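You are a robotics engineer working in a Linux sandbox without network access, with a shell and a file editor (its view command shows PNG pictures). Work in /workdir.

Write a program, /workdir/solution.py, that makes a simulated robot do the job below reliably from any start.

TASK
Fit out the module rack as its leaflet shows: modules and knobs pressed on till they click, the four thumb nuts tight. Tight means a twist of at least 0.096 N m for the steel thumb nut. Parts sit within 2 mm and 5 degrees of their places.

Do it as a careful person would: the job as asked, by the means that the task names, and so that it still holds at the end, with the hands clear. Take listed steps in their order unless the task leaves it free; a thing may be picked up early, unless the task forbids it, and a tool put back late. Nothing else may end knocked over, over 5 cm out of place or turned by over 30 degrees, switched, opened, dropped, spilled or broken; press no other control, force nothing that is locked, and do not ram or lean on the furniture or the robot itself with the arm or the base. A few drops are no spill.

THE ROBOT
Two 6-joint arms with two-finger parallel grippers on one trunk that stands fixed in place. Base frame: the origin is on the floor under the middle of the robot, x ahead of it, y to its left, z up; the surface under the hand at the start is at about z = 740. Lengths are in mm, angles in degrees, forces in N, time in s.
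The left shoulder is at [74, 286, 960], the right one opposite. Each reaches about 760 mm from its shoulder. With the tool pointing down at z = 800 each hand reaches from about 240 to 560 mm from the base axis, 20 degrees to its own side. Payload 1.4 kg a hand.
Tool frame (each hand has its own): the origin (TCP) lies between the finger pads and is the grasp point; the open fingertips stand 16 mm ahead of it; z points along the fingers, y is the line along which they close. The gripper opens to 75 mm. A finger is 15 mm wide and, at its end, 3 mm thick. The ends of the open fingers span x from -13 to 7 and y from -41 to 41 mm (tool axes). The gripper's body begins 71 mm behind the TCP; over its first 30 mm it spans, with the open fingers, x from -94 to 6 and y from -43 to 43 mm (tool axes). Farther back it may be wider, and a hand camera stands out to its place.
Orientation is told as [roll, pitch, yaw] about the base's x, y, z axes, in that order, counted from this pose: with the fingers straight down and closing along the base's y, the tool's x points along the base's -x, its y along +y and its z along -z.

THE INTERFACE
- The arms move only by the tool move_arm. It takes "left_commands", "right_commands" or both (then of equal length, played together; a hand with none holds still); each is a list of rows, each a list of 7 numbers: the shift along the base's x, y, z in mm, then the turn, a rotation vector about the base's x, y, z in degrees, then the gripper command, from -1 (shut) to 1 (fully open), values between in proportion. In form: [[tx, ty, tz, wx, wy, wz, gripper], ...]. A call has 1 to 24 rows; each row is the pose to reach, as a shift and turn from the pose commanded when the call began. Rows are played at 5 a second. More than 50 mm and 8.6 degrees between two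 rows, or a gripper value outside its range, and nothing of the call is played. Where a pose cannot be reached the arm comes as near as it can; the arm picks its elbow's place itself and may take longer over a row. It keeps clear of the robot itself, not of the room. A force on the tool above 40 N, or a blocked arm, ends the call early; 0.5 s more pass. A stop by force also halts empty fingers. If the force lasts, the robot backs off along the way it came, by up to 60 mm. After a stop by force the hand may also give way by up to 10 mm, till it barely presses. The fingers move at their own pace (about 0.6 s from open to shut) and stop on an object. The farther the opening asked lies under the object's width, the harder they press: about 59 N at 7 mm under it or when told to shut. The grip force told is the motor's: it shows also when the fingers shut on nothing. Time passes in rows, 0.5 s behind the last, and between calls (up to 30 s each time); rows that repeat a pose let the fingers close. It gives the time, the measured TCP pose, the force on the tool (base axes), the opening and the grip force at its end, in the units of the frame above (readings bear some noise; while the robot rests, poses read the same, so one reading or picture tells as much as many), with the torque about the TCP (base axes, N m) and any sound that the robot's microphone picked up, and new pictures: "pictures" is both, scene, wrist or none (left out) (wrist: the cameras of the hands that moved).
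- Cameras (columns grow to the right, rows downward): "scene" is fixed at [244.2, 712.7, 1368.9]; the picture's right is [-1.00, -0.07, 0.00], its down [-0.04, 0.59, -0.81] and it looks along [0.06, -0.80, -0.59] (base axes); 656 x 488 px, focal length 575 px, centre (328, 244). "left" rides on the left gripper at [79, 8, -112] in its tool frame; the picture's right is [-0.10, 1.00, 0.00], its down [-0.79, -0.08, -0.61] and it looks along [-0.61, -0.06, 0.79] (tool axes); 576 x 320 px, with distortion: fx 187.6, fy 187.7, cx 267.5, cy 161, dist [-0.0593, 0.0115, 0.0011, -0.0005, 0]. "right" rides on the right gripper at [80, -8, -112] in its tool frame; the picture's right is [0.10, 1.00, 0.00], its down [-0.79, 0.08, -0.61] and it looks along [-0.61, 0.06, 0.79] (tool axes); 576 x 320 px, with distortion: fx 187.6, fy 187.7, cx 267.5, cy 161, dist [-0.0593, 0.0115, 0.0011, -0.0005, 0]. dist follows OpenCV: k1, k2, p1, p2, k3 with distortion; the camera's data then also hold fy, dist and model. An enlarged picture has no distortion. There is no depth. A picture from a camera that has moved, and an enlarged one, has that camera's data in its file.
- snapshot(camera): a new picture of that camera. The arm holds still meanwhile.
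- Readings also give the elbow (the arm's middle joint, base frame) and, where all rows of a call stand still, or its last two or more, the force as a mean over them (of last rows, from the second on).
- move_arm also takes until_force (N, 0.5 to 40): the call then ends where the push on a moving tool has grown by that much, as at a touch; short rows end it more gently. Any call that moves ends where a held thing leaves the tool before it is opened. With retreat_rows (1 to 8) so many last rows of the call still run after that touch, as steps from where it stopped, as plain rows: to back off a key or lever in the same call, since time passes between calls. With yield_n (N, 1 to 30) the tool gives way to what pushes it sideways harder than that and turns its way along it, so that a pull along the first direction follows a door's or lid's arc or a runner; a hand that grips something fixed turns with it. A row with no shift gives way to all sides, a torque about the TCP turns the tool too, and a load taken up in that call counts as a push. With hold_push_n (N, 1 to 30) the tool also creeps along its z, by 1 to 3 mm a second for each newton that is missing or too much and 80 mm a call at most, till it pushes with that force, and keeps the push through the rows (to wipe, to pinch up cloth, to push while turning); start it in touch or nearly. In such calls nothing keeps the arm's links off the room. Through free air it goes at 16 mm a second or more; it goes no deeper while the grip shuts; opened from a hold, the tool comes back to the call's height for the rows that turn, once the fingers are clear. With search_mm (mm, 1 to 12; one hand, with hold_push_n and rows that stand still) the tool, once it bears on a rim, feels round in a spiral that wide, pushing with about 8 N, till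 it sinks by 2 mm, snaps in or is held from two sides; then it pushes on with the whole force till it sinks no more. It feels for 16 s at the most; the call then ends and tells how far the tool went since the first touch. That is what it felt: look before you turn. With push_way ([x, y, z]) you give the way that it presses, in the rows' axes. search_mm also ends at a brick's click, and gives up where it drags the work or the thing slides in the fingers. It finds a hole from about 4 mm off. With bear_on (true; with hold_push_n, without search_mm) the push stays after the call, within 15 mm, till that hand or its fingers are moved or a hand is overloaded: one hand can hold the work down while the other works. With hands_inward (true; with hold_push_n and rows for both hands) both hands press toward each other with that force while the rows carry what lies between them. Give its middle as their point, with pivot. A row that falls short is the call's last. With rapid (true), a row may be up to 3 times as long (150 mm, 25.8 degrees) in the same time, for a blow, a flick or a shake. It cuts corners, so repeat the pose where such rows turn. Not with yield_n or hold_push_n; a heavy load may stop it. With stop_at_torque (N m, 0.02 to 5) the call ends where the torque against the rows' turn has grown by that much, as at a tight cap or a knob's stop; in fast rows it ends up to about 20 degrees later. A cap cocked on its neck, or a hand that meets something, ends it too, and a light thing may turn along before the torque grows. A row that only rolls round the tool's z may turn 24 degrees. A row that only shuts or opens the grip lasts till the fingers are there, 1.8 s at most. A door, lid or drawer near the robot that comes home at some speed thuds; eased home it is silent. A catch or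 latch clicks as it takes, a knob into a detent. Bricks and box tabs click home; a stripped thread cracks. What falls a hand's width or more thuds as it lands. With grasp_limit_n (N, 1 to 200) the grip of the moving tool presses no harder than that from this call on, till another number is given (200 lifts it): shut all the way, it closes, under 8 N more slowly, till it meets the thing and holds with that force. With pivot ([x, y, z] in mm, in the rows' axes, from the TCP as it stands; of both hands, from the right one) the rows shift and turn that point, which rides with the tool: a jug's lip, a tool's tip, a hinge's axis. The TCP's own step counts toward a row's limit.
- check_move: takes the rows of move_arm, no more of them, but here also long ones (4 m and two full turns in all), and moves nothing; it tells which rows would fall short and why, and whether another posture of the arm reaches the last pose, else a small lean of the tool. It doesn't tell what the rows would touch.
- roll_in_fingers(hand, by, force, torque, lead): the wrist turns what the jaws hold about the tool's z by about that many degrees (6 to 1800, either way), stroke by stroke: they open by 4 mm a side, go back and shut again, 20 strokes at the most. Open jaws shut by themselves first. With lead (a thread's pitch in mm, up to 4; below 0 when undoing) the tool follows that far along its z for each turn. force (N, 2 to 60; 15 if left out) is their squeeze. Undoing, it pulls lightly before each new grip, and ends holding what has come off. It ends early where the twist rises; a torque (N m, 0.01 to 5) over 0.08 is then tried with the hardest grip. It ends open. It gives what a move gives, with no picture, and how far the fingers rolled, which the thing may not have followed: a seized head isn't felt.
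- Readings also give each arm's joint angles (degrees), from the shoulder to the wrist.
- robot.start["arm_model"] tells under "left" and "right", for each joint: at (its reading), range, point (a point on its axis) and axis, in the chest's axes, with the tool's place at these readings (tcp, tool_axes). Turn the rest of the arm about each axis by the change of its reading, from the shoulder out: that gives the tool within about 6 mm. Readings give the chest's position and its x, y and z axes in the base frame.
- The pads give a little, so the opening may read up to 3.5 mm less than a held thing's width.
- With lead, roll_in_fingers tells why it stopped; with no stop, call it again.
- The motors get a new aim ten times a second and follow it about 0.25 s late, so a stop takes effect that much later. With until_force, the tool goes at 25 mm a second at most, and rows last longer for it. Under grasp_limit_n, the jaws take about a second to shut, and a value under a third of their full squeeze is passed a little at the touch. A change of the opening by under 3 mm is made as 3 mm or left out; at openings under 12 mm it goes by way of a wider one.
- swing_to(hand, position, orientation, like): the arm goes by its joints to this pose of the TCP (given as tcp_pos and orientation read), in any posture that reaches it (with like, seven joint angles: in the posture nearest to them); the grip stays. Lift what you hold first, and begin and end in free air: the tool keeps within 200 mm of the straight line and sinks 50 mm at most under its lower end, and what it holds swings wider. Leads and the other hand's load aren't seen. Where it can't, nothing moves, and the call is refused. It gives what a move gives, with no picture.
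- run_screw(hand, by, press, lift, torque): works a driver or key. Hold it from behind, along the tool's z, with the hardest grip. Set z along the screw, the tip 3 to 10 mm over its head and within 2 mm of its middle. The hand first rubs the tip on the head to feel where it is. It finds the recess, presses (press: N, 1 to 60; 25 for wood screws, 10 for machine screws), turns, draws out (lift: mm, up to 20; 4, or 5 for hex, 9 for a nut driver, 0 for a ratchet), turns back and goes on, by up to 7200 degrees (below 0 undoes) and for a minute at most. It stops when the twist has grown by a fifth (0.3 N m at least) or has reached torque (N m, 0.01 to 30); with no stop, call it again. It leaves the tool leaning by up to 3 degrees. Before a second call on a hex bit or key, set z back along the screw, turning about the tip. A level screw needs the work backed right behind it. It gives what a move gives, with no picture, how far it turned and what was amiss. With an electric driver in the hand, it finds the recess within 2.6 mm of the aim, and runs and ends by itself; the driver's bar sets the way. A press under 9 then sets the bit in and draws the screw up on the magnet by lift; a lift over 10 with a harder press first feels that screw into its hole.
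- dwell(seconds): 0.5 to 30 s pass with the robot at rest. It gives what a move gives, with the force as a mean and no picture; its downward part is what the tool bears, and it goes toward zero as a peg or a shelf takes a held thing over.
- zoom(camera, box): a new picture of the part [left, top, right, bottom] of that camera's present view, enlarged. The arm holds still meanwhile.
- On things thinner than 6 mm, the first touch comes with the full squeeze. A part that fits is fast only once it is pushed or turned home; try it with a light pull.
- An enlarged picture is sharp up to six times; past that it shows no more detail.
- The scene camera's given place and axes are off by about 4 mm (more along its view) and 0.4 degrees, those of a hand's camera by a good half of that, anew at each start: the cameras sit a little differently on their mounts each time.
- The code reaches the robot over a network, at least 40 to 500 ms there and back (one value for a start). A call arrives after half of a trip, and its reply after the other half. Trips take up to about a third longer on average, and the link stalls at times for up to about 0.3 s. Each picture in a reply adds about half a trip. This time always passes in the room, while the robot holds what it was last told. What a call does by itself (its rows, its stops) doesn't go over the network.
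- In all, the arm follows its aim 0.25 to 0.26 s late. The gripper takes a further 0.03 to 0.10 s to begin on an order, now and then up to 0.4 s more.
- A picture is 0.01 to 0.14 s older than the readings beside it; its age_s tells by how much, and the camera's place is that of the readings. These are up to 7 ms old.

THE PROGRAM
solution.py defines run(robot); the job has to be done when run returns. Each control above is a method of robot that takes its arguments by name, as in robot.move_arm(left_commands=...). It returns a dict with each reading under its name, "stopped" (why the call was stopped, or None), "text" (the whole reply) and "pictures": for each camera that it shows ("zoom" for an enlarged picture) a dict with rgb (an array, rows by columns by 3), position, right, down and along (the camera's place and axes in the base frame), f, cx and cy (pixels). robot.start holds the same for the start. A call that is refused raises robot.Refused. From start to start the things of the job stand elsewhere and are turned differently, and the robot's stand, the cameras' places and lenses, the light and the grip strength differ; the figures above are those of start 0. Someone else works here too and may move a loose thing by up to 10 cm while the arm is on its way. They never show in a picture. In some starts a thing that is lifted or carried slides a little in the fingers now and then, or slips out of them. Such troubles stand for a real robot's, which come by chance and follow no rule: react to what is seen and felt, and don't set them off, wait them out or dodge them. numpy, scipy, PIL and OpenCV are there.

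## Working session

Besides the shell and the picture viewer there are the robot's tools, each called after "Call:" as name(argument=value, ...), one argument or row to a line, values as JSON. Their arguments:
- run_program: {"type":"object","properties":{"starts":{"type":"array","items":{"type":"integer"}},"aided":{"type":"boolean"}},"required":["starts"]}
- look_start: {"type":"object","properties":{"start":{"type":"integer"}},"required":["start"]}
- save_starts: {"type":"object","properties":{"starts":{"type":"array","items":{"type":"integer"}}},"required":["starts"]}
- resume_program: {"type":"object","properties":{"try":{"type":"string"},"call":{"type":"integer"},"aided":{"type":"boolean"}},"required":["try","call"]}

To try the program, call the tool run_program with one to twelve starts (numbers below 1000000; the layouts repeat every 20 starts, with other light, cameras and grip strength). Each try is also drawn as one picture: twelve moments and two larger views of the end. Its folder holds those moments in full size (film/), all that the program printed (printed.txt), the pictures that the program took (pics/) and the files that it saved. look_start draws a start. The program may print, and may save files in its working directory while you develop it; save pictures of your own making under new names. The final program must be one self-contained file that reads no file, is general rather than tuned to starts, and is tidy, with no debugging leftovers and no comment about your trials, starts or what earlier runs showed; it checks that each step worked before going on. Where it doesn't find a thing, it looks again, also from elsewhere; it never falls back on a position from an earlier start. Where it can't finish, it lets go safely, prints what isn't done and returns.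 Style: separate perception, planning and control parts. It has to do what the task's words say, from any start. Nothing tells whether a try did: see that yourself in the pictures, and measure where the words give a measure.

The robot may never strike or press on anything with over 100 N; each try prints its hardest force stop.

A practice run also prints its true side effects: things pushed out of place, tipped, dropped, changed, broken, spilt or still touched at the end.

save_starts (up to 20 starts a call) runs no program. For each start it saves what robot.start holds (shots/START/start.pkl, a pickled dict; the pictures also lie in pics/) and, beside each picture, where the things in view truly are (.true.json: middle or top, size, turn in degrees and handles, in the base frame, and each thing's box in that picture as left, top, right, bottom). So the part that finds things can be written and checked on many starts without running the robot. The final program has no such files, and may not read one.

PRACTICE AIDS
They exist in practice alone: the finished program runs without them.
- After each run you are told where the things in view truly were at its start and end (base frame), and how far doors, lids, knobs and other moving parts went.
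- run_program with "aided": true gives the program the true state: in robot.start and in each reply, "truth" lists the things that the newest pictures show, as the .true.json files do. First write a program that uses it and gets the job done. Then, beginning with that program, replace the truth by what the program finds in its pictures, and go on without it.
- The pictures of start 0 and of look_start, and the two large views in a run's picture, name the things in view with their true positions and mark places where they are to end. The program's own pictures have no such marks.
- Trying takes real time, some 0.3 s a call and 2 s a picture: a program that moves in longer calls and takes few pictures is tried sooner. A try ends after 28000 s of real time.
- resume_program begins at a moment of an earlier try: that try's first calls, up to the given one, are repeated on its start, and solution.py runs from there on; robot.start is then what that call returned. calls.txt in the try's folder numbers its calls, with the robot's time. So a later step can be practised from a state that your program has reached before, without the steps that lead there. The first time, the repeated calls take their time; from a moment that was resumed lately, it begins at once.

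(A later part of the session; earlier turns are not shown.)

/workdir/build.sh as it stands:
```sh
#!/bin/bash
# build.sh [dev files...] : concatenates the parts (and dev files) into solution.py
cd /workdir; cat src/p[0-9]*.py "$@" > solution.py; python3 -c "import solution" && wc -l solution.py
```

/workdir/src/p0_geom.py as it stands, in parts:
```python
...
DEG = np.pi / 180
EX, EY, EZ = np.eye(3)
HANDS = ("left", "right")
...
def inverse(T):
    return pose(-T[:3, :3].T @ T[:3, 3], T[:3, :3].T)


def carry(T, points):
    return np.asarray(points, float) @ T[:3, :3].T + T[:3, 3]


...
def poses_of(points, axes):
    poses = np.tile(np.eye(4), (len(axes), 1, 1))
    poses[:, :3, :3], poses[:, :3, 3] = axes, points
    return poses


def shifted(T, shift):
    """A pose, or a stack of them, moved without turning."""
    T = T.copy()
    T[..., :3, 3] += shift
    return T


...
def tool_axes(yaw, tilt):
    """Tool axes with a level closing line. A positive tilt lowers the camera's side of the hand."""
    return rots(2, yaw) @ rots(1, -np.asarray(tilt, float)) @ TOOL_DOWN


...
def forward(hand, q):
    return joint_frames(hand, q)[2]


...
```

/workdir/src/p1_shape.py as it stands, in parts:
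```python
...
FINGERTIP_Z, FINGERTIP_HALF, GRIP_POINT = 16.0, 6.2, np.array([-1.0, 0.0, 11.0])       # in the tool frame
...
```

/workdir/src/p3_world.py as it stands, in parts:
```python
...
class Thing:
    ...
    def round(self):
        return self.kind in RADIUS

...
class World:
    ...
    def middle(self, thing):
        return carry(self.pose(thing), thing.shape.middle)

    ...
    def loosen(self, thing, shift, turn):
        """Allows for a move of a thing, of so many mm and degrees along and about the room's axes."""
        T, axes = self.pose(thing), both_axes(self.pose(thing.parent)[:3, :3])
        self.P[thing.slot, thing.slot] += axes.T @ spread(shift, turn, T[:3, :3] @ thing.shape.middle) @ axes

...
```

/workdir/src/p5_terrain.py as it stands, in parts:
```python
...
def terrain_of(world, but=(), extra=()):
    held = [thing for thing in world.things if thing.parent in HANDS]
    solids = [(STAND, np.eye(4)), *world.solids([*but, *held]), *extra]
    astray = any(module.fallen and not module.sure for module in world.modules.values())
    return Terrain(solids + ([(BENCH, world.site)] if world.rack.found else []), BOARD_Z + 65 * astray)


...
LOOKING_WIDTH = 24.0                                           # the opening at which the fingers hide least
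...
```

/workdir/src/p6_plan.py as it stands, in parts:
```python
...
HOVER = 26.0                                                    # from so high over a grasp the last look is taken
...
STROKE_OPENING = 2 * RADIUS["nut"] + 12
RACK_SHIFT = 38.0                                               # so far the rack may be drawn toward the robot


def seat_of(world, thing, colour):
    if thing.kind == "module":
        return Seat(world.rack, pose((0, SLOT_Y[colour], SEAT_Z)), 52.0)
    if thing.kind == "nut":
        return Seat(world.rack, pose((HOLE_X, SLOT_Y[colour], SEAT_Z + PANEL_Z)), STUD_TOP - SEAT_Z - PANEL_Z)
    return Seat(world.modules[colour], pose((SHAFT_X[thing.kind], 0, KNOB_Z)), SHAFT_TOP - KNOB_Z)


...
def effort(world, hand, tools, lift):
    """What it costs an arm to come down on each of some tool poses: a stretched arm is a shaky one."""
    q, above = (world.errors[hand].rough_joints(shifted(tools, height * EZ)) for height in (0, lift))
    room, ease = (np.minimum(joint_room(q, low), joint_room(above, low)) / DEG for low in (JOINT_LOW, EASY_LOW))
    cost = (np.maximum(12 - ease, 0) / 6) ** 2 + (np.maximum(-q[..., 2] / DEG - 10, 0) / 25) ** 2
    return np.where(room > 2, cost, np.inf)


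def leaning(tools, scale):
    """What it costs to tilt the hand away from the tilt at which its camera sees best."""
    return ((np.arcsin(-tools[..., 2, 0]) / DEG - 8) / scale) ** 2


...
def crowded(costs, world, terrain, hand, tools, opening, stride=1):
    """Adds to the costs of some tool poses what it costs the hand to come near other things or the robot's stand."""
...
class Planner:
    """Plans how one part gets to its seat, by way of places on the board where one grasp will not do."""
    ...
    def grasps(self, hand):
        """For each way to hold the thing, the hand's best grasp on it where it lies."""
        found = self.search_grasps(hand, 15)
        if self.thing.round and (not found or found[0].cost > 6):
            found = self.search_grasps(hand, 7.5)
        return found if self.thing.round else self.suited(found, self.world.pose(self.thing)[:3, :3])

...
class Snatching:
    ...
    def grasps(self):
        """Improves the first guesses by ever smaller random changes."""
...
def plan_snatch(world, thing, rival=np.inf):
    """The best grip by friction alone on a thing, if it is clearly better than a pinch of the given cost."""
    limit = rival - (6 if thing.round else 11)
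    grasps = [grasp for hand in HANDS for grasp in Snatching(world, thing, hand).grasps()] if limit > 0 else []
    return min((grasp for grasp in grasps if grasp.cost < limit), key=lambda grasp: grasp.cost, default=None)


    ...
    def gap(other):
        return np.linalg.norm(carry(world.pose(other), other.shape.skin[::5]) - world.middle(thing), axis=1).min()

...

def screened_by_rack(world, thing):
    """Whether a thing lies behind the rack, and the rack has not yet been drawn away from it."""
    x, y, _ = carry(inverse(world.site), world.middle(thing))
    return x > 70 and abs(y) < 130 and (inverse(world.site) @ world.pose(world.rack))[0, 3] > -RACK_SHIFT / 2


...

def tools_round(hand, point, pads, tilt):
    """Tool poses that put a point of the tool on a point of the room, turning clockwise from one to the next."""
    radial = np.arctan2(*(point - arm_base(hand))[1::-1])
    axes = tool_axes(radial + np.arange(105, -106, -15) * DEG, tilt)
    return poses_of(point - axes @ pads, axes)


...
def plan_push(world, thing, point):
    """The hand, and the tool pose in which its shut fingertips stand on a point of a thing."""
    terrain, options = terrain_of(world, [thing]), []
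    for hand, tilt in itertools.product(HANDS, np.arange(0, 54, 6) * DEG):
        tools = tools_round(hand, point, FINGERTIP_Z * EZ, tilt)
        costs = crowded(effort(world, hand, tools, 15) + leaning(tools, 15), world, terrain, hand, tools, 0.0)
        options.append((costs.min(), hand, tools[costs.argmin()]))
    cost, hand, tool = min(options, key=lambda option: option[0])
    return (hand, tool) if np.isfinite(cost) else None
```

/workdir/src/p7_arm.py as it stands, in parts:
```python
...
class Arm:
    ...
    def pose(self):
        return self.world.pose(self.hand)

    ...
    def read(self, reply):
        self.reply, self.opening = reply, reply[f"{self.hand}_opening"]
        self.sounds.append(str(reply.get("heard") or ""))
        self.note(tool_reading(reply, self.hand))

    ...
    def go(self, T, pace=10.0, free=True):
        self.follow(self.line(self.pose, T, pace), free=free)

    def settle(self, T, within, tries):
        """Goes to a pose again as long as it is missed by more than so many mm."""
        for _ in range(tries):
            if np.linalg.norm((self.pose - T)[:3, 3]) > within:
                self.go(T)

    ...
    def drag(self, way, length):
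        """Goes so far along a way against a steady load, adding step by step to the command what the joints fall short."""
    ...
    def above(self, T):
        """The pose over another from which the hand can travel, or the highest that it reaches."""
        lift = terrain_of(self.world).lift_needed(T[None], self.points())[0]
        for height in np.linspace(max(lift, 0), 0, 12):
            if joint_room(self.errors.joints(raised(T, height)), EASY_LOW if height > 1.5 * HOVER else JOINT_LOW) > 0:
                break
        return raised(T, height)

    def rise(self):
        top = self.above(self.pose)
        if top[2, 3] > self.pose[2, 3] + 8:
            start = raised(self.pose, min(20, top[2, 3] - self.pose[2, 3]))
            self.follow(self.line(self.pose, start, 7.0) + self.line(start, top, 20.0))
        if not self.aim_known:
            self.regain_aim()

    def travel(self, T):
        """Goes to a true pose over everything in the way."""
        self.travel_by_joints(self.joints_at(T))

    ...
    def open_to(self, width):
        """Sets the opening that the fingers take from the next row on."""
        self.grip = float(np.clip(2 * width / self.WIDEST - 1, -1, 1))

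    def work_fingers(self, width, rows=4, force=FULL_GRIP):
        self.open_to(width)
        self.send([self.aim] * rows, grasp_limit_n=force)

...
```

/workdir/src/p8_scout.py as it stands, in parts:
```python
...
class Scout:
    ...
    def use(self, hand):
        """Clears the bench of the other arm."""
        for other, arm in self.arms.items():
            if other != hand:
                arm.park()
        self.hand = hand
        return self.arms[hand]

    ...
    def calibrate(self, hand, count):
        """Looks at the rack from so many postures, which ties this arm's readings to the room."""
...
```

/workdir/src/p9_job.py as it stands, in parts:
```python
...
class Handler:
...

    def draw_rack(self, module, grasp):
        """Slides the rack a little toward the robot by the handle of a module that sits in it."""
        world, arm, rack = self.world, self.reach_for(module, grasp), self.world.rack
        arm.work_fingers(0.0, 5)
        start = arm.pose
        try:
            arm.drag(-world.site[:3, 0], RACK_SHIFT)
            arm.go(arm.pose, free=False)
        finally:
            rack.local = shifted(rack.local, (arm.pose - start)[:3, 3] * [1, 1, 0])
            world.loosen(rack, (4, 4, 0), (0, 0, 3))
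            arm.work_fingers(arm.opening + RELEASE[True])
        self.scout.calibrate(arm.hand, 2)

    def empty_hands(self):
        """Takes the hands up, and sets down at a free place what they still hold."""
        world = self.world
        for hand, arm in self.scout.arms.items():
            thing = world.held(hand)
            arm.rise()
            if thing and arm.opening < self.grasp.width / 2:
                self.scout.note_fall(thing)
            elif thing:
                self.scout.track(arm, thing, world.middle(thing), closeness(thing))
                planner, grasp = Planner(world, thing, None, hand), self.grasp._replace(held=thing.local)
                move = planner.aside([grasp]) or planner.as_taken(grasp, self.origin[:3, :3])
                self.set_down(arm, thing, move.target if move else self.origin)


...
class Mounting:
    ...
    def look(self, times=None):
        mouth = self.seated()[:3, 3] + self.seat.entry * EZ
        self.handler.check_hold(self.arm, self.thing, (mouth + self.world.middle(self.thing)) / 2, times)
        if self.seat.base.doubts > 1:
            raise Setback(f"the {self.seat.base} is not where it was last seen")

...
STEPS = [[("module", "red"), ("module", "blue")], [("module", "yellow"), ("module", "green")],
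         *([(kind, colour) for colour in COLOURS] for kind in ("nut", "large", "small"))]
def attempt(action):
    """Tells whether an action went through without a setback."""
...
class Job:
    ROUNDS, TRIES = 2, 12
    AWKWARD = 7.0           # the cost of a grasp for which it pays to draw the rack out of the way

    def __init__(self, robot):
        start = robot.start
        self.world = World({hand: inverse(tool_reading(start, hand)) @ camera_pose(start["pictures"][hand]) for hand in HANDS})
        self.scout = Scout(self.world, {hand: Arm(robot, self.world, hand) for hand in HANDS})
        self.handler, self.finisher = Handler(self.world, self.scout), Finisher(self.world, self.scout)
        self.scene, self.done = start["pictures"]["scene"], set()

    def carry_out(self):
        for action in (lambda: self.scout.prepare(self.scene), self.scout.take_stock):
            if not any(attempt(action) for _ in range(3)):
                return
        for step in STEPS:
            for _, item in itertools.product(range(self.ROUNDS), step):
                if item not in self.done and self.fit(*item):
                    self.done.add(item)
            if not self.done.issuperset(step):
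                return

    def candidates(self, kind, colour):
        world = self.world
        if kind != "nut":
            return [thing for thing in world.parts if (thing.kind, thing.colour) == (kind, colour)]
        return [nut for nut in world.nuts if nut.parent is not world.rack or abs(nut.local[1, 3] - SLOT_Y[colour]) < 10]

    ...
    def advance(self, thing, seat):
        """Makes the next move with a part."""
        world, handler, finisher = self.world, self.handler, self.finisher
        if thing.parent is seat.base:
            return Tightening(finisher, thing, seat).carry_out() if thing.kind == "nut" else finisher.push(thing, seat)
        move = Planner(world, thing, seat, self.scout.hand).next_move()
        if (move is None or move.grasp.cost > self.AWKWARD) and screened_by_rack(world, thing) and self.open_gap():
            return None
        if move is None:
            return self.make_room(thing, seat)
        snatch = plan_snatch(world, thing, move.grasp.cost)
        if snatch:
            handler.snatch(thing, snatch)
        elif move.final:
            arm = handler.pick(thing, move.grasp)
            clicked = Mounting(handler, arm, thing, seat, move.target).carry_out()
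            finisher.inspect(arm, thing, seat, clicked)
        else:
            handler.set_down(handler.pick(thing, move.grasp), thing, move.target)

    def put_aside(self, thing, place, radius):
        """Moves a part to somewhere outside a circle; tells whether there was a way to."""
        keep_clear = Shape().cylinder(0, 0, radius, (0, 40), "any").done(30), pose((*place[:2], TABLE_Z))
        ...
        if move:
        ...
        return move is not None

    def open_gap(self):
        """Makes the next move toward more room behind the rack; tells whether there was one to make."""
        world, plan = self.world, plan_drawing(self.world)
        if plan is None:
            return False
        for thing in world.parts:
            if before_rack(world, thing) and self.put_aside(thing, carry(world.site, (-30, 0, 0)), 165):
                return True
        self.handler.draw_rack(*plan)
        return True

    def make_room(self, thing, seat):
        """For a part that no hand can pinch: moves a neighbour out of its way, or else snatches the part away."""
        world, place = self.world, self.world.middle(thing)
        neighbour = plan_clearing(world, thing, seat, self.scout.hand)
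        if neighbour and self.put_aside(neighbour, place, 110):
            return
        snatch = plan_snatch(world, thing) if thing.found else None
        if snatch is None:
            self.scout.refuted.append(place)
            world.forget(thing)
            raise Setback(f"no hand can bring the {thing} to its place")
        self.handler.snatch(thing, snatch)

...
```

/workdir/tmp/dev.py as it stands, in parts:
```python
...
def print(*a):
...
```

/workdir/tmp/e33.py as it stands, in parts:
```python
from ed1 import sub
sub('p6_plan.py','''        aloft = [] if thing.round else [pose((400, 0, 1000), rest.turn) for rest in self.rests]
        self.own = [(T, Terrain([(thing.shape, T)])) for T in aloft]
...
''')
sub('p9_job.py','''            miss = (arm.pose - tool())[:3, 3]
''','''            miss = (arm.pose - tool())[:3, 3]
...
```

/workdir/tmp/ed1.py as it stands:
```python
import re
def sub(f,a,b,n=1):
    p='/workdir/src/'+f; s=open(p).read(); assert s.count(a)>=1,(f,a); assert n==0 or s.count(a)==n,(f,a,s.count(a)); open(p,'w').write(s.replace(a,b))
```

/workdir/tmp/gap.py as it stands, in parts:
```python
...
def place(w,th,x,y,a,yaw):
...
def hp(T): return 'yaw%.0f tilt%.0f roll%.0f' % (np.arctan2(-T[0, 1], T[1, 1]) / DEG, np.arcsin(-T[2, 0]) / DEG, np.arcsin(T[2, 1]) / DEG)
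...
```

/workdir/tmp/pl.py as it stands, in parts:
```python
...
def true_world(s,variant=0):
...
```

```bash
cd /workdir && grep -h "heard\|MOUNTED" runs/034_start272/trace.txt | cut -c1-90 | head -40; cd tmp && cat > e.py <<'EOF'
from ed1 import sub
s=open('/workdir/src/p6_plan.py').read()
a=s.index('def screened_by_rack('); b=s.index('def tools_round(')
s=s[:a]+'''def cramped(world, thing):
    """Whether a small part lies so close behind the rack that it would be awkward to pinch past the modules."""
    if not (thing.loose and thing.round):
        return False
    x, y, _ = carry(inverse(world.site), world.middle(thing))
    if x < 70 or abs(y) > 130:
        return False
    planner = Planner(world, thing, None, HANDS[0])
    planner.terrain = terrain_of(world, [thing, *world.modules.values()],
                                 [(module.shape, world.site @ seat_of(world, module, colour).local)
                                  for colour, module in world.modules.items()])
    return all(grasp.cost > AWKWARD for hand in HANDS for grasp in planner.grasps(hand))


def before_rack(world, thing):
    """Whether a loose part lies where the rack is to be drawn, or too near to be picked up afterwards."""
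    if not thing.loose:
        return False
    x, y, _ = carry(inverse(world.site) @ world.pose(thing), thing.shape.skin).T
    return ((x > -85 - RACK_SHIFT) & (x < 0) & (np.abs(y) < 104)).any()


def plan_drawing(world):
    """The hand, and the tool pose in which it pinches the middle wall of the empty rack; a low hand pulls best."""
    axes = tool_axes(0.0, np.arange(45, 14, -5) * DEG)
    tools = world.pose(world.rack) @ poses_of([10, 0, 48] - axes @ GRIP_POINT, axes)
    ends, options = shifted(tools, -RACK_SHIFT * world.site[:3, 0]), []
    for hand in HANDS:
        costs = 0.4 * np.arange(len(tools)) + effort(world, hand, tools, HOVER) + effort(world, hand, ends, HOVER)
        costs = crowded(costs, world, terrain_of(world), hand, tools, LOOKING_WIDTH)
        options.append((hand, tools, crowded(costs, world, terrain_of(world, [world.rack]), hand, ends, LOOKING_WIDTH)))
    return cheapest(options)


def cheapest(options):
    """The best hand and tool pose out of some lists of poses with their costs; None if none is possible."""
    hand, tools, costs = min(options, key=lambda option: option[2].min())
    return (hand, tools[costs.argmin()]) if np.isfinite(costs.min()) else None


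'''+s[b:]
open('/workdir/src/p6_plan.py','w').write(s)
sub('p6_plan.py', '''        costs = crowded(effort(world, hand, tools, 15) + leaning(tools, 15), world, terrain, hand, tools, 0.0)
        options.append((costs.min(), hand, tools[costs.argmin()]))
    cost, hand, tool = min(options, key=lambda option: option[0])
    return (hand, tool) if np.isfinite(cost) else None''','''        costs = effort(world, hand, tools, 15) + leaning(tools, 15)
        options.append((hand, tools, crowded(costs, world, terrain, hand, tools, 0.0)))
    return cheapest(options)''')
sub('p6_plan.py', '''RACK_SHIFT = 38.0                                               # so far the rack may be drawn toward the robot
''','''RACK_SHIFT = 38.0                                               # so far the rack may be drawn toward the robot
AWKWARD = 7.0                                                   # the cost of a pinch from which on that pays
''')
s=open('/workdir/src/p9_job.py').read()
a=s.index('    def draw_rack('); b=s.index('    def empty_hands(')
s=s[:a]+'''    def draw_rack(self, hand, tool, length):
        """Pinches a wall of the rack and slides it so far toward the robot."""
        world, arm, rack = self.world, self.scout.use(hand), self.world.rack
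        on_rack = inverse(world.pose(rack)) @ tool
        arm.rise()
        arm.open_to(LOOKING_WIDTH)
        arm.travel(arm.above(tool))
        self.scout.look(arm, world.middle(rack), 2)
        arm.go(shifted(world.pose(rack) @ on_rack, HOVER * EZ))
        arm.settle(world.pose(rack) @ on_rack, 2.0, 2)
        arm.work_fingers(0.0, 5)
        start = arm.pose
        try:
            arm.drag(-world.site[:3, 0], length)
            arm.go(arm.pose, free=False)
        finally:
            arm.work_fingers(LOOKING_WIDTH)
            rack.local = shifted(rack.local, (arm.pose - start)[:3, 3] * [1, 1, 0])
            world.loosen(rack, (5, 5, 0), (0, 0, 3))
            self.scout.album = []
            self.scout.calibrate(hand, 2)

'''+s[b:]
a=s.index('    def open_gap('); b=s.index('    def make_room(')
s=s[:a]+s[b:]
open('/workdir/src/p9_job.py','w').write(s)
sub('p9_job.py', '''        if (move is None or move.grasp.cost > self.AWKWARD) and screened_by_rack(world, thing) and self.open_gap():
            return None
''','')
sub('p9_job.py', '''    AWKWARD = 7.0           # the cost of a grasp for which it pays to draw the rack out of the way
''','')
sub('p9_job.py', '''                return
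        for step in STEPS:
''','''                return
        if any(cramped(self.world, thing) for thing in self.world.parts):
            self.open_gap()
        for step in STEPS:
''')
sub('p9_job.py', '''    def candidates(self, kind, colour):
''','''    def open_gap(self):
        """Makes room behind the empty rack: clears the board before it, and draws it forward."""
        world, handler = self.world, self.handler
        for thing in world.parts * 2:
            if before_rack(world, thing):
                attempt(lambda: self.put_aside(thing, carry(world.site, (-30, 0, 0)), 165))
                attempt(handler.empty_hands)
        for _ in range(3):
            plan, length = plan_drawing(world), RACK_SHIFT + (inverse(world.site) @ world.pose(world.rack))[0, 3]
            if plan and length > 9:
                attempt(lambda: handler.draw_rack(*plan, length))

    def candidates(self, kind, colour):
''')
EOF
python3 e.py && cat > gap5.py <<'EOF'
exec(open('/workdir/tmp/gap.py').read().split("\nif __name__")[0])
for s in range(20):
    w=true_world(s); h=plan_drawing(w)
    if s==12: place(w,[k for k in w.knobs if k.kind=='large' and k.colour=='yellow'][0],103.8,-21.5,0,0)
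    if s==14: place(w,[n for n in w.nuts if not n.found][0],96,-65,0,0)
    print(s,RACKS[s],h and (h[0],hp(h[1])),[str(t) for t in w.parts if cramped(w,t)])
EOF
export OPENBLAS_NUM_THREADS=1; time python3 gap5.py
```

```text
[130]     ! {'heard': 'snap'}
[131]  MOUNTED red module True 378.70
[155]     ! {'heard': 'snap'}
[156]  MOUNTED blue module True 421.90
[220]     ! {'heard': 'snap'}
[221]  MOUNTED yellow module True 559.90
[295]     ! {'heard': 'snap'}
[296]  MOUNTED green module True 739.70
[329]  MOUNTED thumb nut False 806.30
[428]     ! {'heard': 'pop'}
[459]     ! {'heard': 'pop'}
[538]  MOUNTED thumb nut False 1209.10
[593]     ! {'heard': 'snap'}
[643]  MOUNTED thumb nut False 1476.50
[691]     ! {'heard': 'snap'}
[746]  MOUNTED thumb nut False 1734.30
[842]     ! {'heard': 'snap'}
[843]  MOUNTED red large knob True 1975.80
[876]     ! {'heard': 'snap'}
[877]  MOUNTED blue large knob True 2037.70
[929]     ! {'heard': 'snap'}
[930]  MOUNTED yellow large knob True 2139.40
[956]     ! {'heard': 'snap'}
[957]  MOUNTED green large knob True 2185.60
[994]     ! {'heard': 'snap'}
[995]  MOUNTED red small knob True 2260.30
[1027]     ! {'heard': 'snap'}
[1028]  MOUNTED blue small knob True 2324.80
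[1058]     ! {'heard': 'snap'}
[1059]  MOUNTED yellow small knob True 2381.50
[1085]     ! {'heard': 'snap'}
[1086]  MOUNTED green small knob True 2426.60
0 (411, -30) ('left', 'yaw-0 tilt45 roll0') []
1 (461, 20) ('left', 'yaw-0 tilt45 roll0') []
2 (461, 120) ('left', 'yaw-0 tilt45 roll0') ['thumb nut']
3 (411, 70) ('left', 'yaw-0 tilt45 roll0') []
4 (561, 20) ('left', 'yaw-0 tilt45 roll0') []
5 (511, 20) ('left', 'yaw-0 tilt45 roll0') []
6 (461, 20) ('left', 'yaw-0 tilt45 roll0') []
7 (511, 20) ('left', 'yaw-0 tilt45 roll0') ['blue large knob']
8 (461, 120) ('left', 'yaw-0 tilt45 roll0') []
9 (511, 20) ('left', 'yaw-0 tilt45 roll0') []
10 (561, -30) ('right', 'yaw-0 tilt45 roll0') []
11 (511, -80) ('right', 'yaw-0 tilt45 roll0') []
12 (511, -30) ('left', 'yaw-0 tilt45 roll0') ['thumb nut', 'yellow large knob']
13 (511, 20) ('left', 'yaw-0 tilt45 roll0') ['thumb nut']
14 (511, 70) ('left', 'yaw-0 tilt45 roll0') ['thumb nut']
15 (461, 20) ('left', 'yaw-0 tilt45 roll0') ['thumb nut']
16 (461, -30) ('left', 'yaw-0 tilt45 roll0') ['thumb nut']
17 (461, -30) ('left', 'yaw-0 tilt45 roll0') []
18 (511, 70) ('left', 'yaw-0 tilt45 roll0') ['thumb nut']
19 (461, -80) ('right', 'yaw-0 tilt45 roll0') ['thumb nut']
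real	0m12.715s
user	0m12.566s
sys	0m0.124s
```

```bash
cd /workdir/tmp && cat > gap5.py <<'EOF'
exec(open('/workdir/tmp/gap.py').read().split("\nif __name__")[0])
for s in (2,7,12,13,14,15,16,18,19):
  for v in (0,1):
    w=true_world(s,v)
    if s==12: place(w,[k for k in w.knobs if k.kind=='large' and k.colour=='yellow'][0],103.8,-21.5,0,0)
    if s==14: place(w,[n for n in w.nuts if not n.found][0],96,-65,0,0)
    for t in [t for t in w.parts if cramped(w,t)]:
        out=[]; a=np.arccos(w.pose(t)[2,2])/DEG
        if v and (a<5 or a>175): continue
        for shift in (0,32):
            w2=copy.copy(w); mods=[(m,m.parent,m.local) for m in w.modules.values()]
            for c,m in w.modules.items(): m.parent,m.local=w.rack,seat_of(w,m,c).local
            w.rack.local=w.site@pose((-shift,0,0))
            p=Planner(w,t,None,'left'); gs=sorted(p.grasps('left')+p.grasps('right'),key=lambda g:g.cost); g=plan_snatch(w,t)
            out.append('pinch %s snatch %s'%(gs and '%.1f %s'%(gs[0].cost,hp(gs[0].tool)),g and '%.1f %s'%(g.cost,hp(g.tool))))
            w.rack.local=w.site
            for m,pa,lo in mods: m.parent,m.local=pa,lo
        print(s,v,t,carry(inverse(w.site),w.middle(t)).round(),'a%.0f'%a,'\n     ',' || '.join(out),flush=True)
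EOF
export OPENBLAS_NUM_THREADS=1; time python3 gap5.py
```

```text
2 0 thumb nut [ 116. -102.   -1.] a90 
      pinch 7.3 yaw8 tilt27 roll15 snatch 1.3 yaw40 tilt45 roll17 || pinch 6.5 yaw16 tilt33 roll14 snatch 1.2 yaw40 tilt47 roll17
2 1 thumb nut [ 116. -102.   -1.] a90 
      pinch 15.9 yaw74 tilt47 roll14 snatch 1.8 yaw49 tilt47 roll16 || pinch 11.3 yaw-74 tilt47 roll-14 snatch 1.8 yaw48 tilt46 roll17
7 0 blue large knob [127.  30.   1.] a90 
      pinch [] snatch 5.9 yaw-43 tilt42 roll-21 || pinch 13.8 yaw-70 tilt49 roll-0 snatch 1.7 yaw-43 tilt50 roll-7
7 1 blue large knob [127.  30.   1.] a90 
      pinch [] snatch 5.4 yaw-38 tilt41 roll-23 || pinch 9.3 yaw87 tilt-14 roll-22 snatch 1.5 yaw-40 tilt50 roll-9
12 0 thumb nut [103.  77.   6.] a0 
      pinch 12.3 yaw-0 tilt25 roll-15 snatch 8.4 yaw-21 tilt28 roll-27 || pinch 2.8 yaw-75 tilt52 roll0 snatch 1.2 yaw-59 tilt56 roll-0
12 0 yellow large knob [104. -22.   9.] a0 
      pinch 21.7 yaw15 tilt25 roll15 snatch 12.5 yaw34 tilt32 roll33 || pinch 5.2 yaw45 tilt43 roll15 snatch 1.5 yaw45 tilt43 roll0
13 0 thumb nut [116. -35.  -1.] a90 
      pinch [] snatch 8.9 yaw35 tilt36 roll29 || pinch [] snatch 2.2 yaw39 tilt46 roll17
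13 1 thumb nut [116. -35.  -1.] a90 
      pinch [] snatch 9.4 yaw38 tilt38 roll27 || pinch [] snatch 3.9 yaw40 tilt47 roll17
14 0 thumb nut [ 96. -65.   6.] a0 
      pinch [] snatch None || pinch 5.0 yaw75 tilt52 roll0 snatch 3.5 yaw70 tilt56 roll0
15 0 thumb nut [131. -27.  -4.] a180 
      pinch 12.1 yaw-83 tilt49 roll-0 snatch 4.4 yaw83 tilt54 roll0 || pinch 6.1 yaw45 tilt38 roll0 snatch 1.2 yaw55 tilt50 roll0
16 0 thumb nut [103.  -3.   6.] a0 
      pinch 9.3 yaw-0 tilt19 roll7 snatch 5.9 yaw57 tilt35 roll29 || pinch 1.8 yaw60 tilt30 roll0 snatch 1.3 yaw62 tilt50 roll16
18 0 thumb nut [103.  62.   6.] a0 
      pinch 10.7 yaw-8 tilt22 roll-7 snatch 4.1 yaw-25 tilt29 roll-25 || pinch 1.0 yaw-30 tilt30 roll0 snatch 1.3 yaw-32 tilt44 roll-15
19 0 thumb nut [96. 66.  6.] a0 
      pinch 14.9 yaw7 tilt18 roll15 snatch 9.7 yaw2 tilt19 roll13 || pinch 2.5 yaw-30 tilt30 roll0 snatch 1.2 yaw-74 tilt54 roll0
real	1m31.513s
user	1m27.004s
sys	0m4.482s
```

```bash
cd /workdir && ./build.sh tmp/dev.py
```

```text
3048 solution.py
```

Call:
run_program(
  starts=[292,294,276,279],
)

```text
start 292: the program ran to its end; ended at 2201 s after 1027 calls; force stops 0; side effects: none; picture: runs/035_start292/film.png
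truly, at the start (base frame, mm): red module middle [601.0, -302.0, 770.0], turned 74.0 degrees; large red knob middle [310.0, -28.0, 758.0], turned -177.0 degrees; small red knob middle [403.0, 15.0, 758.0], turned 175.0 degrees; steel thumb nut middle [351.0, -10.0, 756.0], turned 160.0 degrees; blue module middle [521.0, 140.0, 786.0], turned -90.0 degrees; large blue knob middle [350.0, 105.0, 758.0], turned 137.0 degrees; small blue knob middle [452.0, -296.0, 758.0], turned 149.0 degrees; steel thumb nut middle [614.0, 47.0, 756.0], turned -123.0 degrees; yellow module middle [538.0, -167.0, 770.0], turned -83.0 degrees; large yellow knob middle [615.0, -51.0, 758.0], turned 16.0 degrees; small yellow knob middle [314.0, 59.0, 758.0], turned -62.0 degrees; steel thumb nut middle [380.0, -226.0, 756.0], turned -97.0 degrees; green module middle [525.0, 250.0, 770.0], turned 151.0 degrees; large green knob middle [399.0, -268.0, 758.0], turned 125.0 degrees; small green knob middle [374.0, 184.0, 758.0], turned -103.0 degrees; steel thumb nut middle [427.0, 108.0, 756.0], turned 6.0 degrees
truly, at the end (base frame, mm): red module middle [475.0, 31.0, 799.0], turned -91.0 degrees; large red knob middle [449.0, 31.0, 826.0], turned -158.0 degrees; small red knob middle [521.0, 30.0, 826.0], turned -36.0 degrees; steel thumb nut middle [414.0, -11.0, 822.0], turned 115.0 degrees; blue module middle [474.0, -11.0, 799.0], turned -90.0 degrees; large blue knob middle [448.0, -11.0, 826.0], turned -118.0 degrees; small blue knob middle [520.0, -11.0, 826.0], turned 109.0 degrees; steel thumb nut middle [414.0, -95.0, 822.0], turned -123.0 degrees; yellow module middle [474.0, -53.0, 799.0], turned -90.0 degrees; large yellow knob middle [448.0, -53.0, 826.0], turned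 -51.0 degrees; small yellow knob middle [520.0, -54.0, 826.0], turned -158.0 degrees; steel thumb nut middle [414.0, -53.0, 822.0], turned -82.0 degrees; green module middle [474.0, -95.0, 799.0], turned -91.0 degrees; large green knob middle [448.0, -95.0, 826.0], turned 168.0 degrees; small green knob middle [520.0, -96.0, 826.0], turned -106.0 degrees; steel thumb nut middle [415.0, 31.0, 822.0], turned -118.0 degrees
[74] Setback: the red small knob is not as it was last seen.
[1027] The rack is fitted out.

start 294: the program ran to its end; ended at 2154 s after 992 calls; force stops 0; side effects: none; picture: runs/035_start294/film.png
truly, at the start (base frame, mm): red module middle [521.0, -175.0, 786.0], turned -90.0 degrees; large red knob middle [339.0, 65.0, 758.0], turned -13.0 degrees; small red knob middle [351.0, 249.0, 758.0], turned 39.0 degrees; steel thumb nut middle [607.0, 5.0, 756.0], turned 176.0 degrees; blue module middle [549.0, 233.0, 770.0], turned 78.0 degrees; large blue knob middle [400.0, 148.0, 758.0], turned -121.0 degrees; small blue knob middle [401.0, -137.0, 758.0], turned -64.0 degrees; steel thumb nut middle [394.0, 87.0, 756.0], turned -124.0 degrees; yellow module middle [521.0, -100.0, 786.0], turned -90.0 degrees; large yellow knob middle [328.0, 19.0, 758.0], turned 32.0 degrees; small yellow knob middle [314.0, -37.0, 758.0], turned -48.0 degrees; steel thumb nut middle [643.0, -72.0, 746.0], turned 41.0 degrees; green module middle [503.0, 364.0, 770.0], turned -72.0 degrees; large green knob middle [322.0, -139.0, 758.0], turned -61.0 degrees; small green knob middle [293.0, 255.0, 758.0], turned 88.0 degrees; steel thumb nut middle [425.0, -72.0, 756.0], turned 34.0 degrees
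truly, at the end (base frame, mm): red module middle [510.0, 133.0, 799.0], turned -89.0 degrees; large red knob middle [484.0, 132.0, 826.0], turned 37.0 degrees; small red knob middle [556.0, 133.0, 826.0], turned -59.0 degrees; steel thumb nut middle [451.0, 6.0, 822.0], turned 150.0 degrees; blue module middle [510.0, 91.0, 799.0], turned -90.0 degrees; large blue knob middle [484.0, 91.0, 826.0], turned -106.0 degrees; small blue knob middle [556.0, 91.0, 826.0], turned -44.0 degrees; steel thumb nut middle [450.0, 90.0, 822.0], turned -142.0 degrees; yellow module middle [510.0, 49.0, 799.0], turned -90.0 degrees; large yellow knob middle [484.0, 49.0, 826.0], turned -14.0 degrees; small yellow knob middle [556.0, 49.0, 826.0], turned 45.0 degrees; steel thumb nut middle [450.0, 48.0, 822.0], turned 15.0 degrees; green module middle [511.0, 7.0, 799.0], turned -90.0 degrees; large green knob middle [485.0, 7.0, 826.0], turned -26.0 degrees; small green knob middle [557.0, 7.0, 826.0], turned 145.0 degrees; steel thumb nut middle [450.0, 132.0, 822.0], turned 31.0 degrees
[147] Setback: the blue module is not as it was last seen.
[992] The rack is fitted out.

start 276: the program ran to its end; ended at 2759 s after 1032 calls; force stops 0; side effects: none; picture: runs/035_start276/film.png
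truly, at the start (base frame, mm): red module middle [471.0, -317.0, 770.0], turned -91.0 degrees; large red knob middle [269.0, -53.0, 758.0], turned 124.0 degrees; small red knob middle [350.0, -37.0, 758.0], turned -123.0 degrees; steel thumb nut middle [263.0, 12.0, 756.0], turned -116.0 degrees; blue module middle [506.0, 141.0, 770.0], turned -93.0 degrees; large blue knob middle [286.0, 170.0, 758.0], turned 90.0 degrees; small blue knob middle [251.0, -230.0, 758.0], turned 60.0 degrees; steel thumb nut middle [280.0, -163.0, 756.0], turned 77.0 degrees; yellow module middle [471.0, -200.0, 786.0], turned -90.0 degrees; large yellow knob middle [338.0, 135.0, 758.0], turned 16.0 degrees; small yellow knob middle [305.0, -13.0, 758.0], turned -158.0 degrees; steel thumb nut middle [272.0, -113.0, 756.0], turned -152.0 degrees; green module middle [456.0, 219.0, 770.0], turned 101.0 degrees; large green knob middle [392.0, -253.0, 758.0], turned 28.0 degrees; small green knob middle [246.0, 85.0, 758.0], turned -39.0 degrees; module rack middle [461.0, -30.0, 787.0], turned -90.0 degrees
truly, at the end (base frame, mm): red module middle [425.0, 38.0, 799.0], turned -89.0 degrees; large red knob middle [399.0, 38.0, 826.0], turned 83.0 degrees; small red knob middle [471.0, 39.0, 826.0], turned -80.0 degrees; steel thumb nut middle [365.0, 37.0, 822.0], turned -98.0 degrees; blue module middle [425.0, -4.0, 799.0], turned -89.0 degrees; large blue knob middle [399.0, -4.0, 826.0], turned 18.0 degrees; small blue knob middle [471.0, -3.0, 826.0], turned 15.0 degrees; steel thumb nut middle [367.0, -89.0, 822.0], turned 35.0 degrees; yellow module middle [426.0, -46.0, 799.0], turned -89.0 degrees; large yellow knob middle [400.0, -46.0, 826.0], turned 92.0 degrees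; small yellow knob middle [472.0, -45.0, 826.0], turned 132.0 degrees; steel thumb nut middle [366.0, -47.0, 822.0], turned 127.0 degrees; green module middle [427.0, -88.0, 799.0], turned -89.0 degrees; large green knob middle [401.0, -88.0, 826.0], turned 77.0 degrees; small green knob middle [473.0, -87.0, 826.0], turned 161.0 degrees; steel thumb nut middle [365.0, -5.0, 822.0], turned 91.0 degrees
[555] Setback: the fingers did not close on the thumb nut as planned.
[1032] The rack is fitted out.

start 279: the program ran to its end; ended at 2324 s after 979 calls; force stops 0; side effects: none; picture: runs/035_start279/film.png
truly, at the start (base frame, mm): red module middle [535.0, -365.0, 770.0], turned -87.0 degrees; large red knob middle [348.0, -256.0, 758.0], turned -26.0 degrees; small red knob middle [356.0, -13.0, 758.0], turned -9.0 degrees; steel thumb nut middle [468.0, 43.0, 756.0], turned -3.0 degrees; blue module middle [471.0, 90.0, 786.0], turned -90.0 degrees; large blue knob middle [303.0, 81.0, 758.0], turned -53.0 degrees; small blue knob middle [376.0, -297.0, 758.0], turned 130.0 degrees; steel thumb nut middle [557.0, -14.0, 756.0], turned 3.0 degrees; yellow module middle [471.0, -250.0, 786.0], turned -90.0 degrees; large yellow knob middle [315.0, 31.0, 758.0], turned 73.0 degrees; small yellow knob middle [309.0, -195.0, 758.0], turned 64.0 degrees; steel thumb nut middle [329.0, -151.0, 756.0], turned 36.0 degrees; green module middle [471.0, 165.0, 786.0], turned -90.0 degrees; large green knob middle [320.0, -362.0, 758.0], turned -13.0 degrees; small green knob middle [519.0, 209.0, 758.0], turned 169.0 degrees; steel thumb nut middle [357.0, 115.0, 756.0], turned 18.0 degrees
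truly, at the end (base frame, mm): red module middle [425.0, -19.0, 799.0], turned -91.0 degrees; large red knob middle [399.0, -19.0, 826.0], turned -83.0 degrees; small red knob middle [471.0, -20.0, 826.0], turned 26.0 degrees; steel thumb nut middle [364.0, -102.0, 822.0], turned 73.0 degrees; blue module middle [424.0, -61.0, 799.0], turned -90.0 degrees; large blue knob middle [398.0, -61.0, 826.0], turned -11.0 degrees; small blue knob middle [470.0, -62.0, 826.0], turned 73.0 degrees; steel thumb nut middle [365.0, -18.0, 822.0], turned 56.0 degrees; yellow module middle [424.0, -103.0, 799.0], turned -91.0 degrees; large yellow knob middle [398.0, -103.0, 826.0], turned -80.0 degrees; small yellow knob middle [470.0, -104.0, 826.0], turned 62.0 degrees; steel thumb nut middle [363.0, -144.0, 822.0], turned 159.0 degrees; green module middle [423.0, -145.0, 799.0], turned -91.0 degrees; large green knob middle [397.0, -145.0, 826.0], turned -64.0 degrees; small green knob middle [469.0, -146.0, 826.0], turned 65.0 degrees; steel thumb nut middle [364.0, -60.0, 822.0], turned 100.0 degrees
[979] The rack is fitted out.
```

```bash
cd /workdir && for s in 292 294 276 279; do echo == $s; grep -h "drag\|DRAWN\|pop\|PRINT\|SNATCH" runs/035_start$s/trace.txt | cut -c1-170; done; awk -F'[][]' '$2>=40 && $2<=150' runs/035_start294/trace.txt | grep -v "verdict\|  see \|NOPLAN\|  go \|fingers\|dip" | cut -c1-150
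```

```text
== 292
[74] PRINT Setback: the red small knob is not as it was last seen.
[118]    drag [-37.8  -0.8  -0.4  -0.    0.   -0.2] lead [ 1.5 -1.5  0.7  4.9  1.   0.9] F[12.6  2.7 -4.2] Mz 0.17 op 2.9
[127]  DRAWN [-36.3  -1.3  -0.    0.    0.   -0.4] 302.00
[1027] PRINT The rack is fitted out.
== 294
[147] PRINT Setback: the blue module is not as it was last seen.
[628]  SNATCH thumb nut right cost 18.35 w20/32 yaw2 tilt24 roll19
[992] PRINT The rack is fitted out.
== 276
[99]    drag [-37.5   2.4   0.2   0.   -0.1   0.6] lead [-2.5 -1.6  1.3  4.2 -2.4  1.3] F[10.4 -3.3 -2.9] Mz 0.12 op 2.9
[112]  DRAWN [-34.7   4.7   0.1   0.   -0.    1.1] 327.80
[555] PRINT Setback: the fingers did not close on the thumb nut as planned.
[1032] PRINT The rack is fitted out.
== 279
[128]    drag [-37.6  -0.7   0.5   0.   -0.   -0.2] lead [ 1.9 -1.8  1.   3.8  1.8 -3. ] F[10.3  1.9 -0.8] Mz -0.33 op 2.7
[137]  DRAWN [-36.7  -2.7   0.   -0.   -0.   -1. ] 330.20
[979] PRINT The rack is fitted out.
[50] SEARCHED 16 118.60 cpu 21.54
[50] PART red_module [  10.  -245.    36.5] a0 0.90  
[50] PART blue_module [ 10.8 199.3  36.4] a0 0.42  
[50] PART yellow_module [  10.1 -170.1   36.5] a0 0.73  
[50] PART green_module [ -8.4 293.5  19.8] a88 0.77  
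[50] PART thumb_nut [-117.1   17.     6.4] a0 0.84  
[50] PART thumb_nut [ 130.1 -143.4   -4.7] a0 0.80  
[50] PART thumb_nut [163.1 160.   -1. ] a90 0.70  
[50] PART thumb_nut [ -86.  -142.2    6.2] a0 0.77  
[50] PART red_large_knob [-172.1   -5.     8.4] a0 0.87  
[50] PART blue_large_knob [-111.1   78.2    8.5] a0 0.90  
[50] PART yellow_large_knob [-183.1  -51.1    8.5] a0 0.83  
[50] PART green_large_knob [-189.  -209.2    8.6] a0 0.81  
[50] PART red_small_knob [-160.3  178.9    8.4] a1 0.87  
[50] PART blue_small_knob [-110.  -207.4    8.2] a0 0.82  
[50] PART yellow_small_knob [-197.1 -107.1    8.5] a0 0.85  
[50] PART green_small_knob [-219.3  184.6    7.4] a90 0.48  
[54]     leaning 0.73 [ 38. 163.  20.] [-0. -1.  0.]
[56]     leaning 0.75 [ 38. 163.  20.] [-0. -1.  0.]
[56]  examined blue module [ 38.2 163.4  19.7] a88 0.90
[64]  examined thumb nut REFUTED [163.  161.9  -1.6]
[66]  examined thumb nut [ -86.2 -142.     6.3] a0 0.83
[68]  examined green small knob [-217.   185.4    8.3] a0 0.82
[76] SEARCHED 16 202.50 cpu 9.60
[76] PART red_module [  10.  -244.9   36.5] a0 0.90  
[76] PART blue_module [ 38.2 163.4  19.7] a88 0.90 sure 
[76] PART yellow_module [  10.1 -170.1   36.5] a0 0.73  
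[76] PART green_module [ -8.2 293.8  19.8] a88 0.77  
[76] PART thumb_nut [-117.1   17.     6.4] a1 0.84  
[76] PART thumb_nut [ 130.8 -142.3   -5.8] a0 0.80  
[76] PART thumb_nut [ 93.4 313.2  -1.2] a90 0.64  
[76] PART thumb_nut [ -85.9 -142.2    6.3] a0 0.83 sure 
[76] PART red_large_knob [-172.1   -5.1    8.5] a0 0.87  
[76] PART blue_large_knob [-111.1   78.1    8.6] a0 0.90  
[76] PART yellow_large_knob [-183.   -51.2    8.5] a0 0.83  
[76] PART green_large_knob [-188.9 -209.1    8.6] a0 0.81  
[76] PART red_small_knob [-159.9  179.1    8.8] a0 0.87  
[76] PART blue_small_knob [-109.8 -207.4    8.3] a0 0.82  
[76] PART yellow_small_knob [-197.  -107.1    8.5] a0 0.85  
[76] PART green_small_knob [-217.9  184.4    8.4] a0 0.82 sure 
[78]  examined thumb nut REFUTED [ 93.4 313.2  -1.2]
[84] SEARCHED 16 225.80 cpu 7.85
[84] PART red_module [  10.  -244.9   36.5] a0 0.90  
[84] PART blue_module [ 38.1 163.4  19.7] a88 0.90 sure 
[84] PART yellow_module [  10.1 -170.    36.5] a0 0.73  
[84] PART green_module [ -8.2 293.8  19.7] a88 0.77  
[84] PART thumb_nut [-117.1   17.     6.4] a1 0.84  
[84] PART thumb_nut [ 130.8 -142.3   -5.8] a0 0.80  
[84] PART thumb_nut [-101.9  360.3   -1.3] a90 0.66  
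[84] PART thumb_nut [ -85.9 -142.1    6.2] a0 0.83 sure 
[84] PART red_large_knob [-172.    -5.     8.5] a0 0.87  
[84] PART blue_large_knob [-111.1   78.1    8.6] a0 0.90  
[84] PART yellow_large_knob [-183.   -51.1    8.5] a0 0.83  
[84] PART green_large_knob [-188.9 -209.1    8.6] a0 0.81  
[84] PART red_small_knob [-159.9  179.2    8.8] a0 0.87  
[84] PART blue_small_knob [-109.8 -207.4    8.3] a0 0.82  
[84] PART yellow_small_knob [-196.9 -107.1    8.5] a0 0.85  
[84] PART green_small_knob [-217.9  185.5    7.9] a0 0.82 sure 
[90]  examined thumb nut REFUTED [-101.9  360.3   -1.3]
[94]  examined red module [  10.1 -244.7   36.3] a0 0.91
[94]  PLAN red module final cost 12.8/1.6 right w26/39 yaw-0 tilt53 roll0 -> [ 0. 63. 13.] a0 yaw0 tilt53 roll0 cpu 0
[104]  PICKED red module [-1.1 -0.5 -1.4  0.3 -0.1 -0.2] 267.00
[114]    press (4.0,) [-1.7  0.7 -2.9  0.1  0.6  0.2] gap [-2.4  0.9  1.1] F[-2.8 -5.1  0.3] Mz -0.06 op 25.5
[115]    press (21, 0.0) [-0.6  1.   1.8  0.1  0.3 -0. ] gap [-0.9  1.1  1.8] F[-6.5 -8.8 -2.5] Mz -0.01 op 25.5
[116]     ! {'heard': 'snap'}
[116]    press (26, 0.0) [-0.6  0.4 -0.  -0.1  0.5  0.1] gap [-1.3  0.3 -0. ] F[ 3.4  4.5 -1. ] Mz 0.01 op 25.5
[117]  MOUNTED red module True 293.10
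[119]    height -0.16
[119] FIT module red True 295.30 cpu 2.31
[119]  PLAN blue module via cost 23.7/3.8 left w53/66 yaw-12 tilt15 roll-2 -> [ 54. 204.  18.] a88 yaw-49 tilt15 roll-2 cpu 1
[133]  PICKED blue module [ 0.3  0.6  2.4 -0.7  0.1 -1.1] 327.60
[141]  SET blue module 344.00
[143]     leaning 0.69 [ 26. 179.  20.] [-0. -1.  0.]
[143]  examined blue module [ 26.  178.6  19.4] a88 0.83
[143]  PLAN blue module via cost 14.3/3.0 left w8/21 yaw41 tilt43 roll-0 -> [-121.  241.   -0.] a0 yaw-124 tilt-45 roll0 cpu 0
[147] PRINT Setback: the blue module is not as it was last seen.
[150]  examined blue module [ -2.2 168.5  19.4] a88 0.89
[150]  PLAN blue module via cost 18.0/5.8 left w8/21 yaw41 tilt36 roll-0 -> [-158.  264.   -0.] a0 yaw-121 tilt-52 roll0 cpu 0
```

```bash
cd /workdir && awk -F'[][]' '$2>=560 && $2<=650' runs/035_start294/trace.txt | grep -v "NOPLAN\|  go \|fingers\|stroke\|height\|PART" | cut -c1-150 | tail -n 42; sed -n 1,200p src/p4_find.py | grep -n "SEARCH_AREA" ; sed -n '/^def small_spots/,/^def [a-z_]*(/p' src/p4_find.py
```

```text
[614]     see l f350 cam [-1.   0.6 -0.1 -0.  -0.3 -0.1] R0.82 B0.85 gm0.78 glk0.82 bsk0.82
[614]     verdict [ -62. -219.    7.] 8 n1 thumb nut a90 0.35 0.04
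[616]     see l f350 cam [-0.6  0.2 -0.6 -0.  -0.3 -0.1] R0.82 B0.68 rlk0.80 blk0.76 ylk0.75 rsk0.79 gsk0.37
[616]     verdict [-172.  123.    7.] 8 n1 thumb nut a90 0.33 0.00
[618]     see l f350 cam [ 0.1 -0.4  0.3  0.1 -0.   0.1] R0.83 B0.85 rm0.76 bm0.82
[618]     verdict [159. 156.  -4.] 8 n3 thumb nut a89 0.47 0.03
[620]     see l f350 cam [-1.1  0.7  0.4  0.1 -0.3  0. ] R0.77 B0.85 gm0.77 glk0.84 bsk0.81 ysk0.83
[620]     verdict [ -79. -129.    7.] 8 n2 thumb nut a90 0.13 0.00
[620]     verdict [ -53. -208.    7.] 8 n2 thumb nut a90 0.30 0.01
[622]     see l f350 cam [ 0.5 -0.   0.1 -0.1  0.1 -0.1] R0.58 B0.84 rm0.87 rsk0.79 gsk0.81
[622]     verdict [-92. 328.  -3.] 8 n2 thumb nut a92 0.47 0.02
[622]     verdict [-211.  313.    7.] 8 n2 thumb nut a180 0.20 0.01
[622]     verdict [-93. 355.  -3.] 8 n2 thumb nut a90 0.45 0.00
[622]     verdict [158. 159.  -4.] 8 n3 thumb nut a89 0.47 0.04
[622]     verdict [-157.  328.   -3.] 8 n3 thumb nut a147 0.36 0.01
[622]     verdict [-44. 331.  -4.] 8 n2 thumb nut a138 0.43 0.06
[622]     verdict [-41. 136.   7.] 8 n2 thumb nut a90 0.24 0.01
[622]     verdict [-182.  328.   -3.] 8 n2 thumb nut a90 0.38 0.03
[624]     see l f350 cam [-1.   0.2 -0.5  0.1 -0.1 -0. ] B0.86 tn0.27 blk0.83 rsk0.77 gsk0.87
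[624]     verdict [ 27. 328.  -4.] 8 n1 thumb nut a90 0.36 0.01
[624]     verdict [-22. 343.  -4.] 8 n2 thumb nut a90 0.34 0.01
[626]     see l f350 cam [ 0.8  0.8  0.  -0.1  0.  -0.1] R0.78 B0.81 rm0.82 bm0.82 ym0.87 tn0.82 tn0.81 rlk0.87 blk0.84
[626]     verdict [ 96. -66.   6.] 8 n1 thumb nut a0 0.74 0.05
[626] SEARCHED 1 1442.80 cpu 7.69
[628]     see l f699 cam [ 0.2  0.3  0.6 -0.  -0.  -0.2] R0.71 B0.72 bm0.78 ym0.82 gm0.74
[628]     verdict [ 96. -66.   6.] 12 n1 thumb nut a0 0.70 0.12
[628]  examined thumb nut [ 96.1 -64.9   6. ] a0 0.82
[628]  SNATCH thumb nut right cost 18.35 w20/32 yaw2 tilt24 roll19
[633]     see r f538 cam [-2.7 -0.5  1.1 -0.1 -0.1 -0. ] R0.77 ym0.78 gm0.62
[635]     see r f730 cam [-1.2 -0.5 -0.2 -0.   0.  -0. ] R0.70 gm0.67
[636]    dip [ 2.   0.8  2.9  0.2 -0.5 -0.1] F[10.7  3.9  3.6] Mz -0.05 op 31.5
[637]    dip [ 1.7  1.1  4.   0.2 -0.3 -0.1] F[7.6 2.8 3.6] Mz 0.05 op 31.6
[638]    dip [ 1.2  2.   4.7  0.4 -0.3  0.2] F[3.2 1.5 3.6] Mz -0.11 op 31.5
[640]     see r f738 cam [-0.  -0.1 -0.3  0.  -0.   0. ] R0.33 held [-0.1  0.2 -0.2  0.   0.   0. ]
[640]     find_held 0.00 [-1.2 -1.2  0.   0.   0.   0. ]
[642]     see r f738 cam [-0.3  0.  -0.1  0.   0.1 -0. ] R0.08 ym0.42 gm0.19 held [-0.2  0.   0.1  0.  -0.   0. ]
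[642]     find_held 0.11 [-2.2 -1.  -0.1  0.1  4.8  1.6]
[642]  PLAN thumb nut via cost 24.3/18.3 right w20/32 yaw2 tilt24 roll19 -> [-162.   51.    4.] a0 yaw-32 tilt24 roll19 cpu 0
[645]     see r f350 cam [ 1.2  0.5  1.6 -0.1  0.2  0. ] R0.80 B0.85 rm0.80 tn0.76 tn0.80 tn0.79 rlk0.82 blk0.85 ylk0.79 ysk0.86 held [  1.5   2.6   1
[647]     see r f738 cam [0.3 0.2 1.  0.1 0.2 0. ] R0.76 tn0.68 rlk0.65 blk0.80 held [ 0.1  0.3  0.  -5.   2.3 -7. ]
[648]    dip [ 1.1 -2.4 -4.1 -0.1 -0.2 -0.1] F[0.1 0.9 1.4] Mz 0.02 op 17.8
[650]  SET thumb nut 1497.90
113:SEARCH_AREA = np.array([[-262.0, -355.0], [160.0, 358.0]])        # where parts can lie, in the frame of the site
def small_spots(world, picture):
    """Small patches that stand out from the floor round them: strength, place, and the colours that they have."""
    points, free = unexplained(world, picture)
    if not free.any():
        return []
    areas = pixel_areas(points)
    grain = np.sqrt(np.median(areas[free]))
    image = cv2.GaussianBlur(picture.image, (0, 0), 0.8)
    floor = cv2.medianBlur(np.clip(image, 0, 255).astype(np.uint8), 2 * int(np.clip(22 / grain, 8, 45)) + 1)
    odd = np.minimum(np.abs(np.log((image + 10) / (floor + 10.0))).max(2), 0.5) * free
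    odd = cv2.GaussianBlur(odd.astype(np.float32), (0, 0), 4.5 / grain)
    peaks = (odd >= cv2.dilate(odd, np.ones((2 * int(9 / grain) + 1,) * 2, np.uint8))) & (odd > 0.09) & free
    (weakest, strongest), odds, spots = outline_strengths(image, free, grain), material_odds(image), []
    ring = 21 * rots(2, np.arange(0, 360, 15) * DEG)[:, :, 0]
    for peak in map(tuple, np.argwhere(peaks & (weakest > 7))):
        around = np.abs(points - points[peak]).max(2) < 14
        near, surround = free & around, np.sort(picture.at(picture.project(points[peak] + ring)[0][None], odd)[0])[-4]
        colours = [colour for colour in COLOURS if areas[near] @ (odds[near, MATERIAL[colour]] > 0.55) > 12]
        strength = weakest[peak] ** 2 / strongest[peak] * (odd[peak] - 0.7 * surround) * (near.sum() / around.sum()) ** 4
        if strength > (0.15 if colours else 0.5):
            spots.append((strength, picture.on_level(peak[::-1], world.floor(points[peak]) + 7), colours))
    return spots
```

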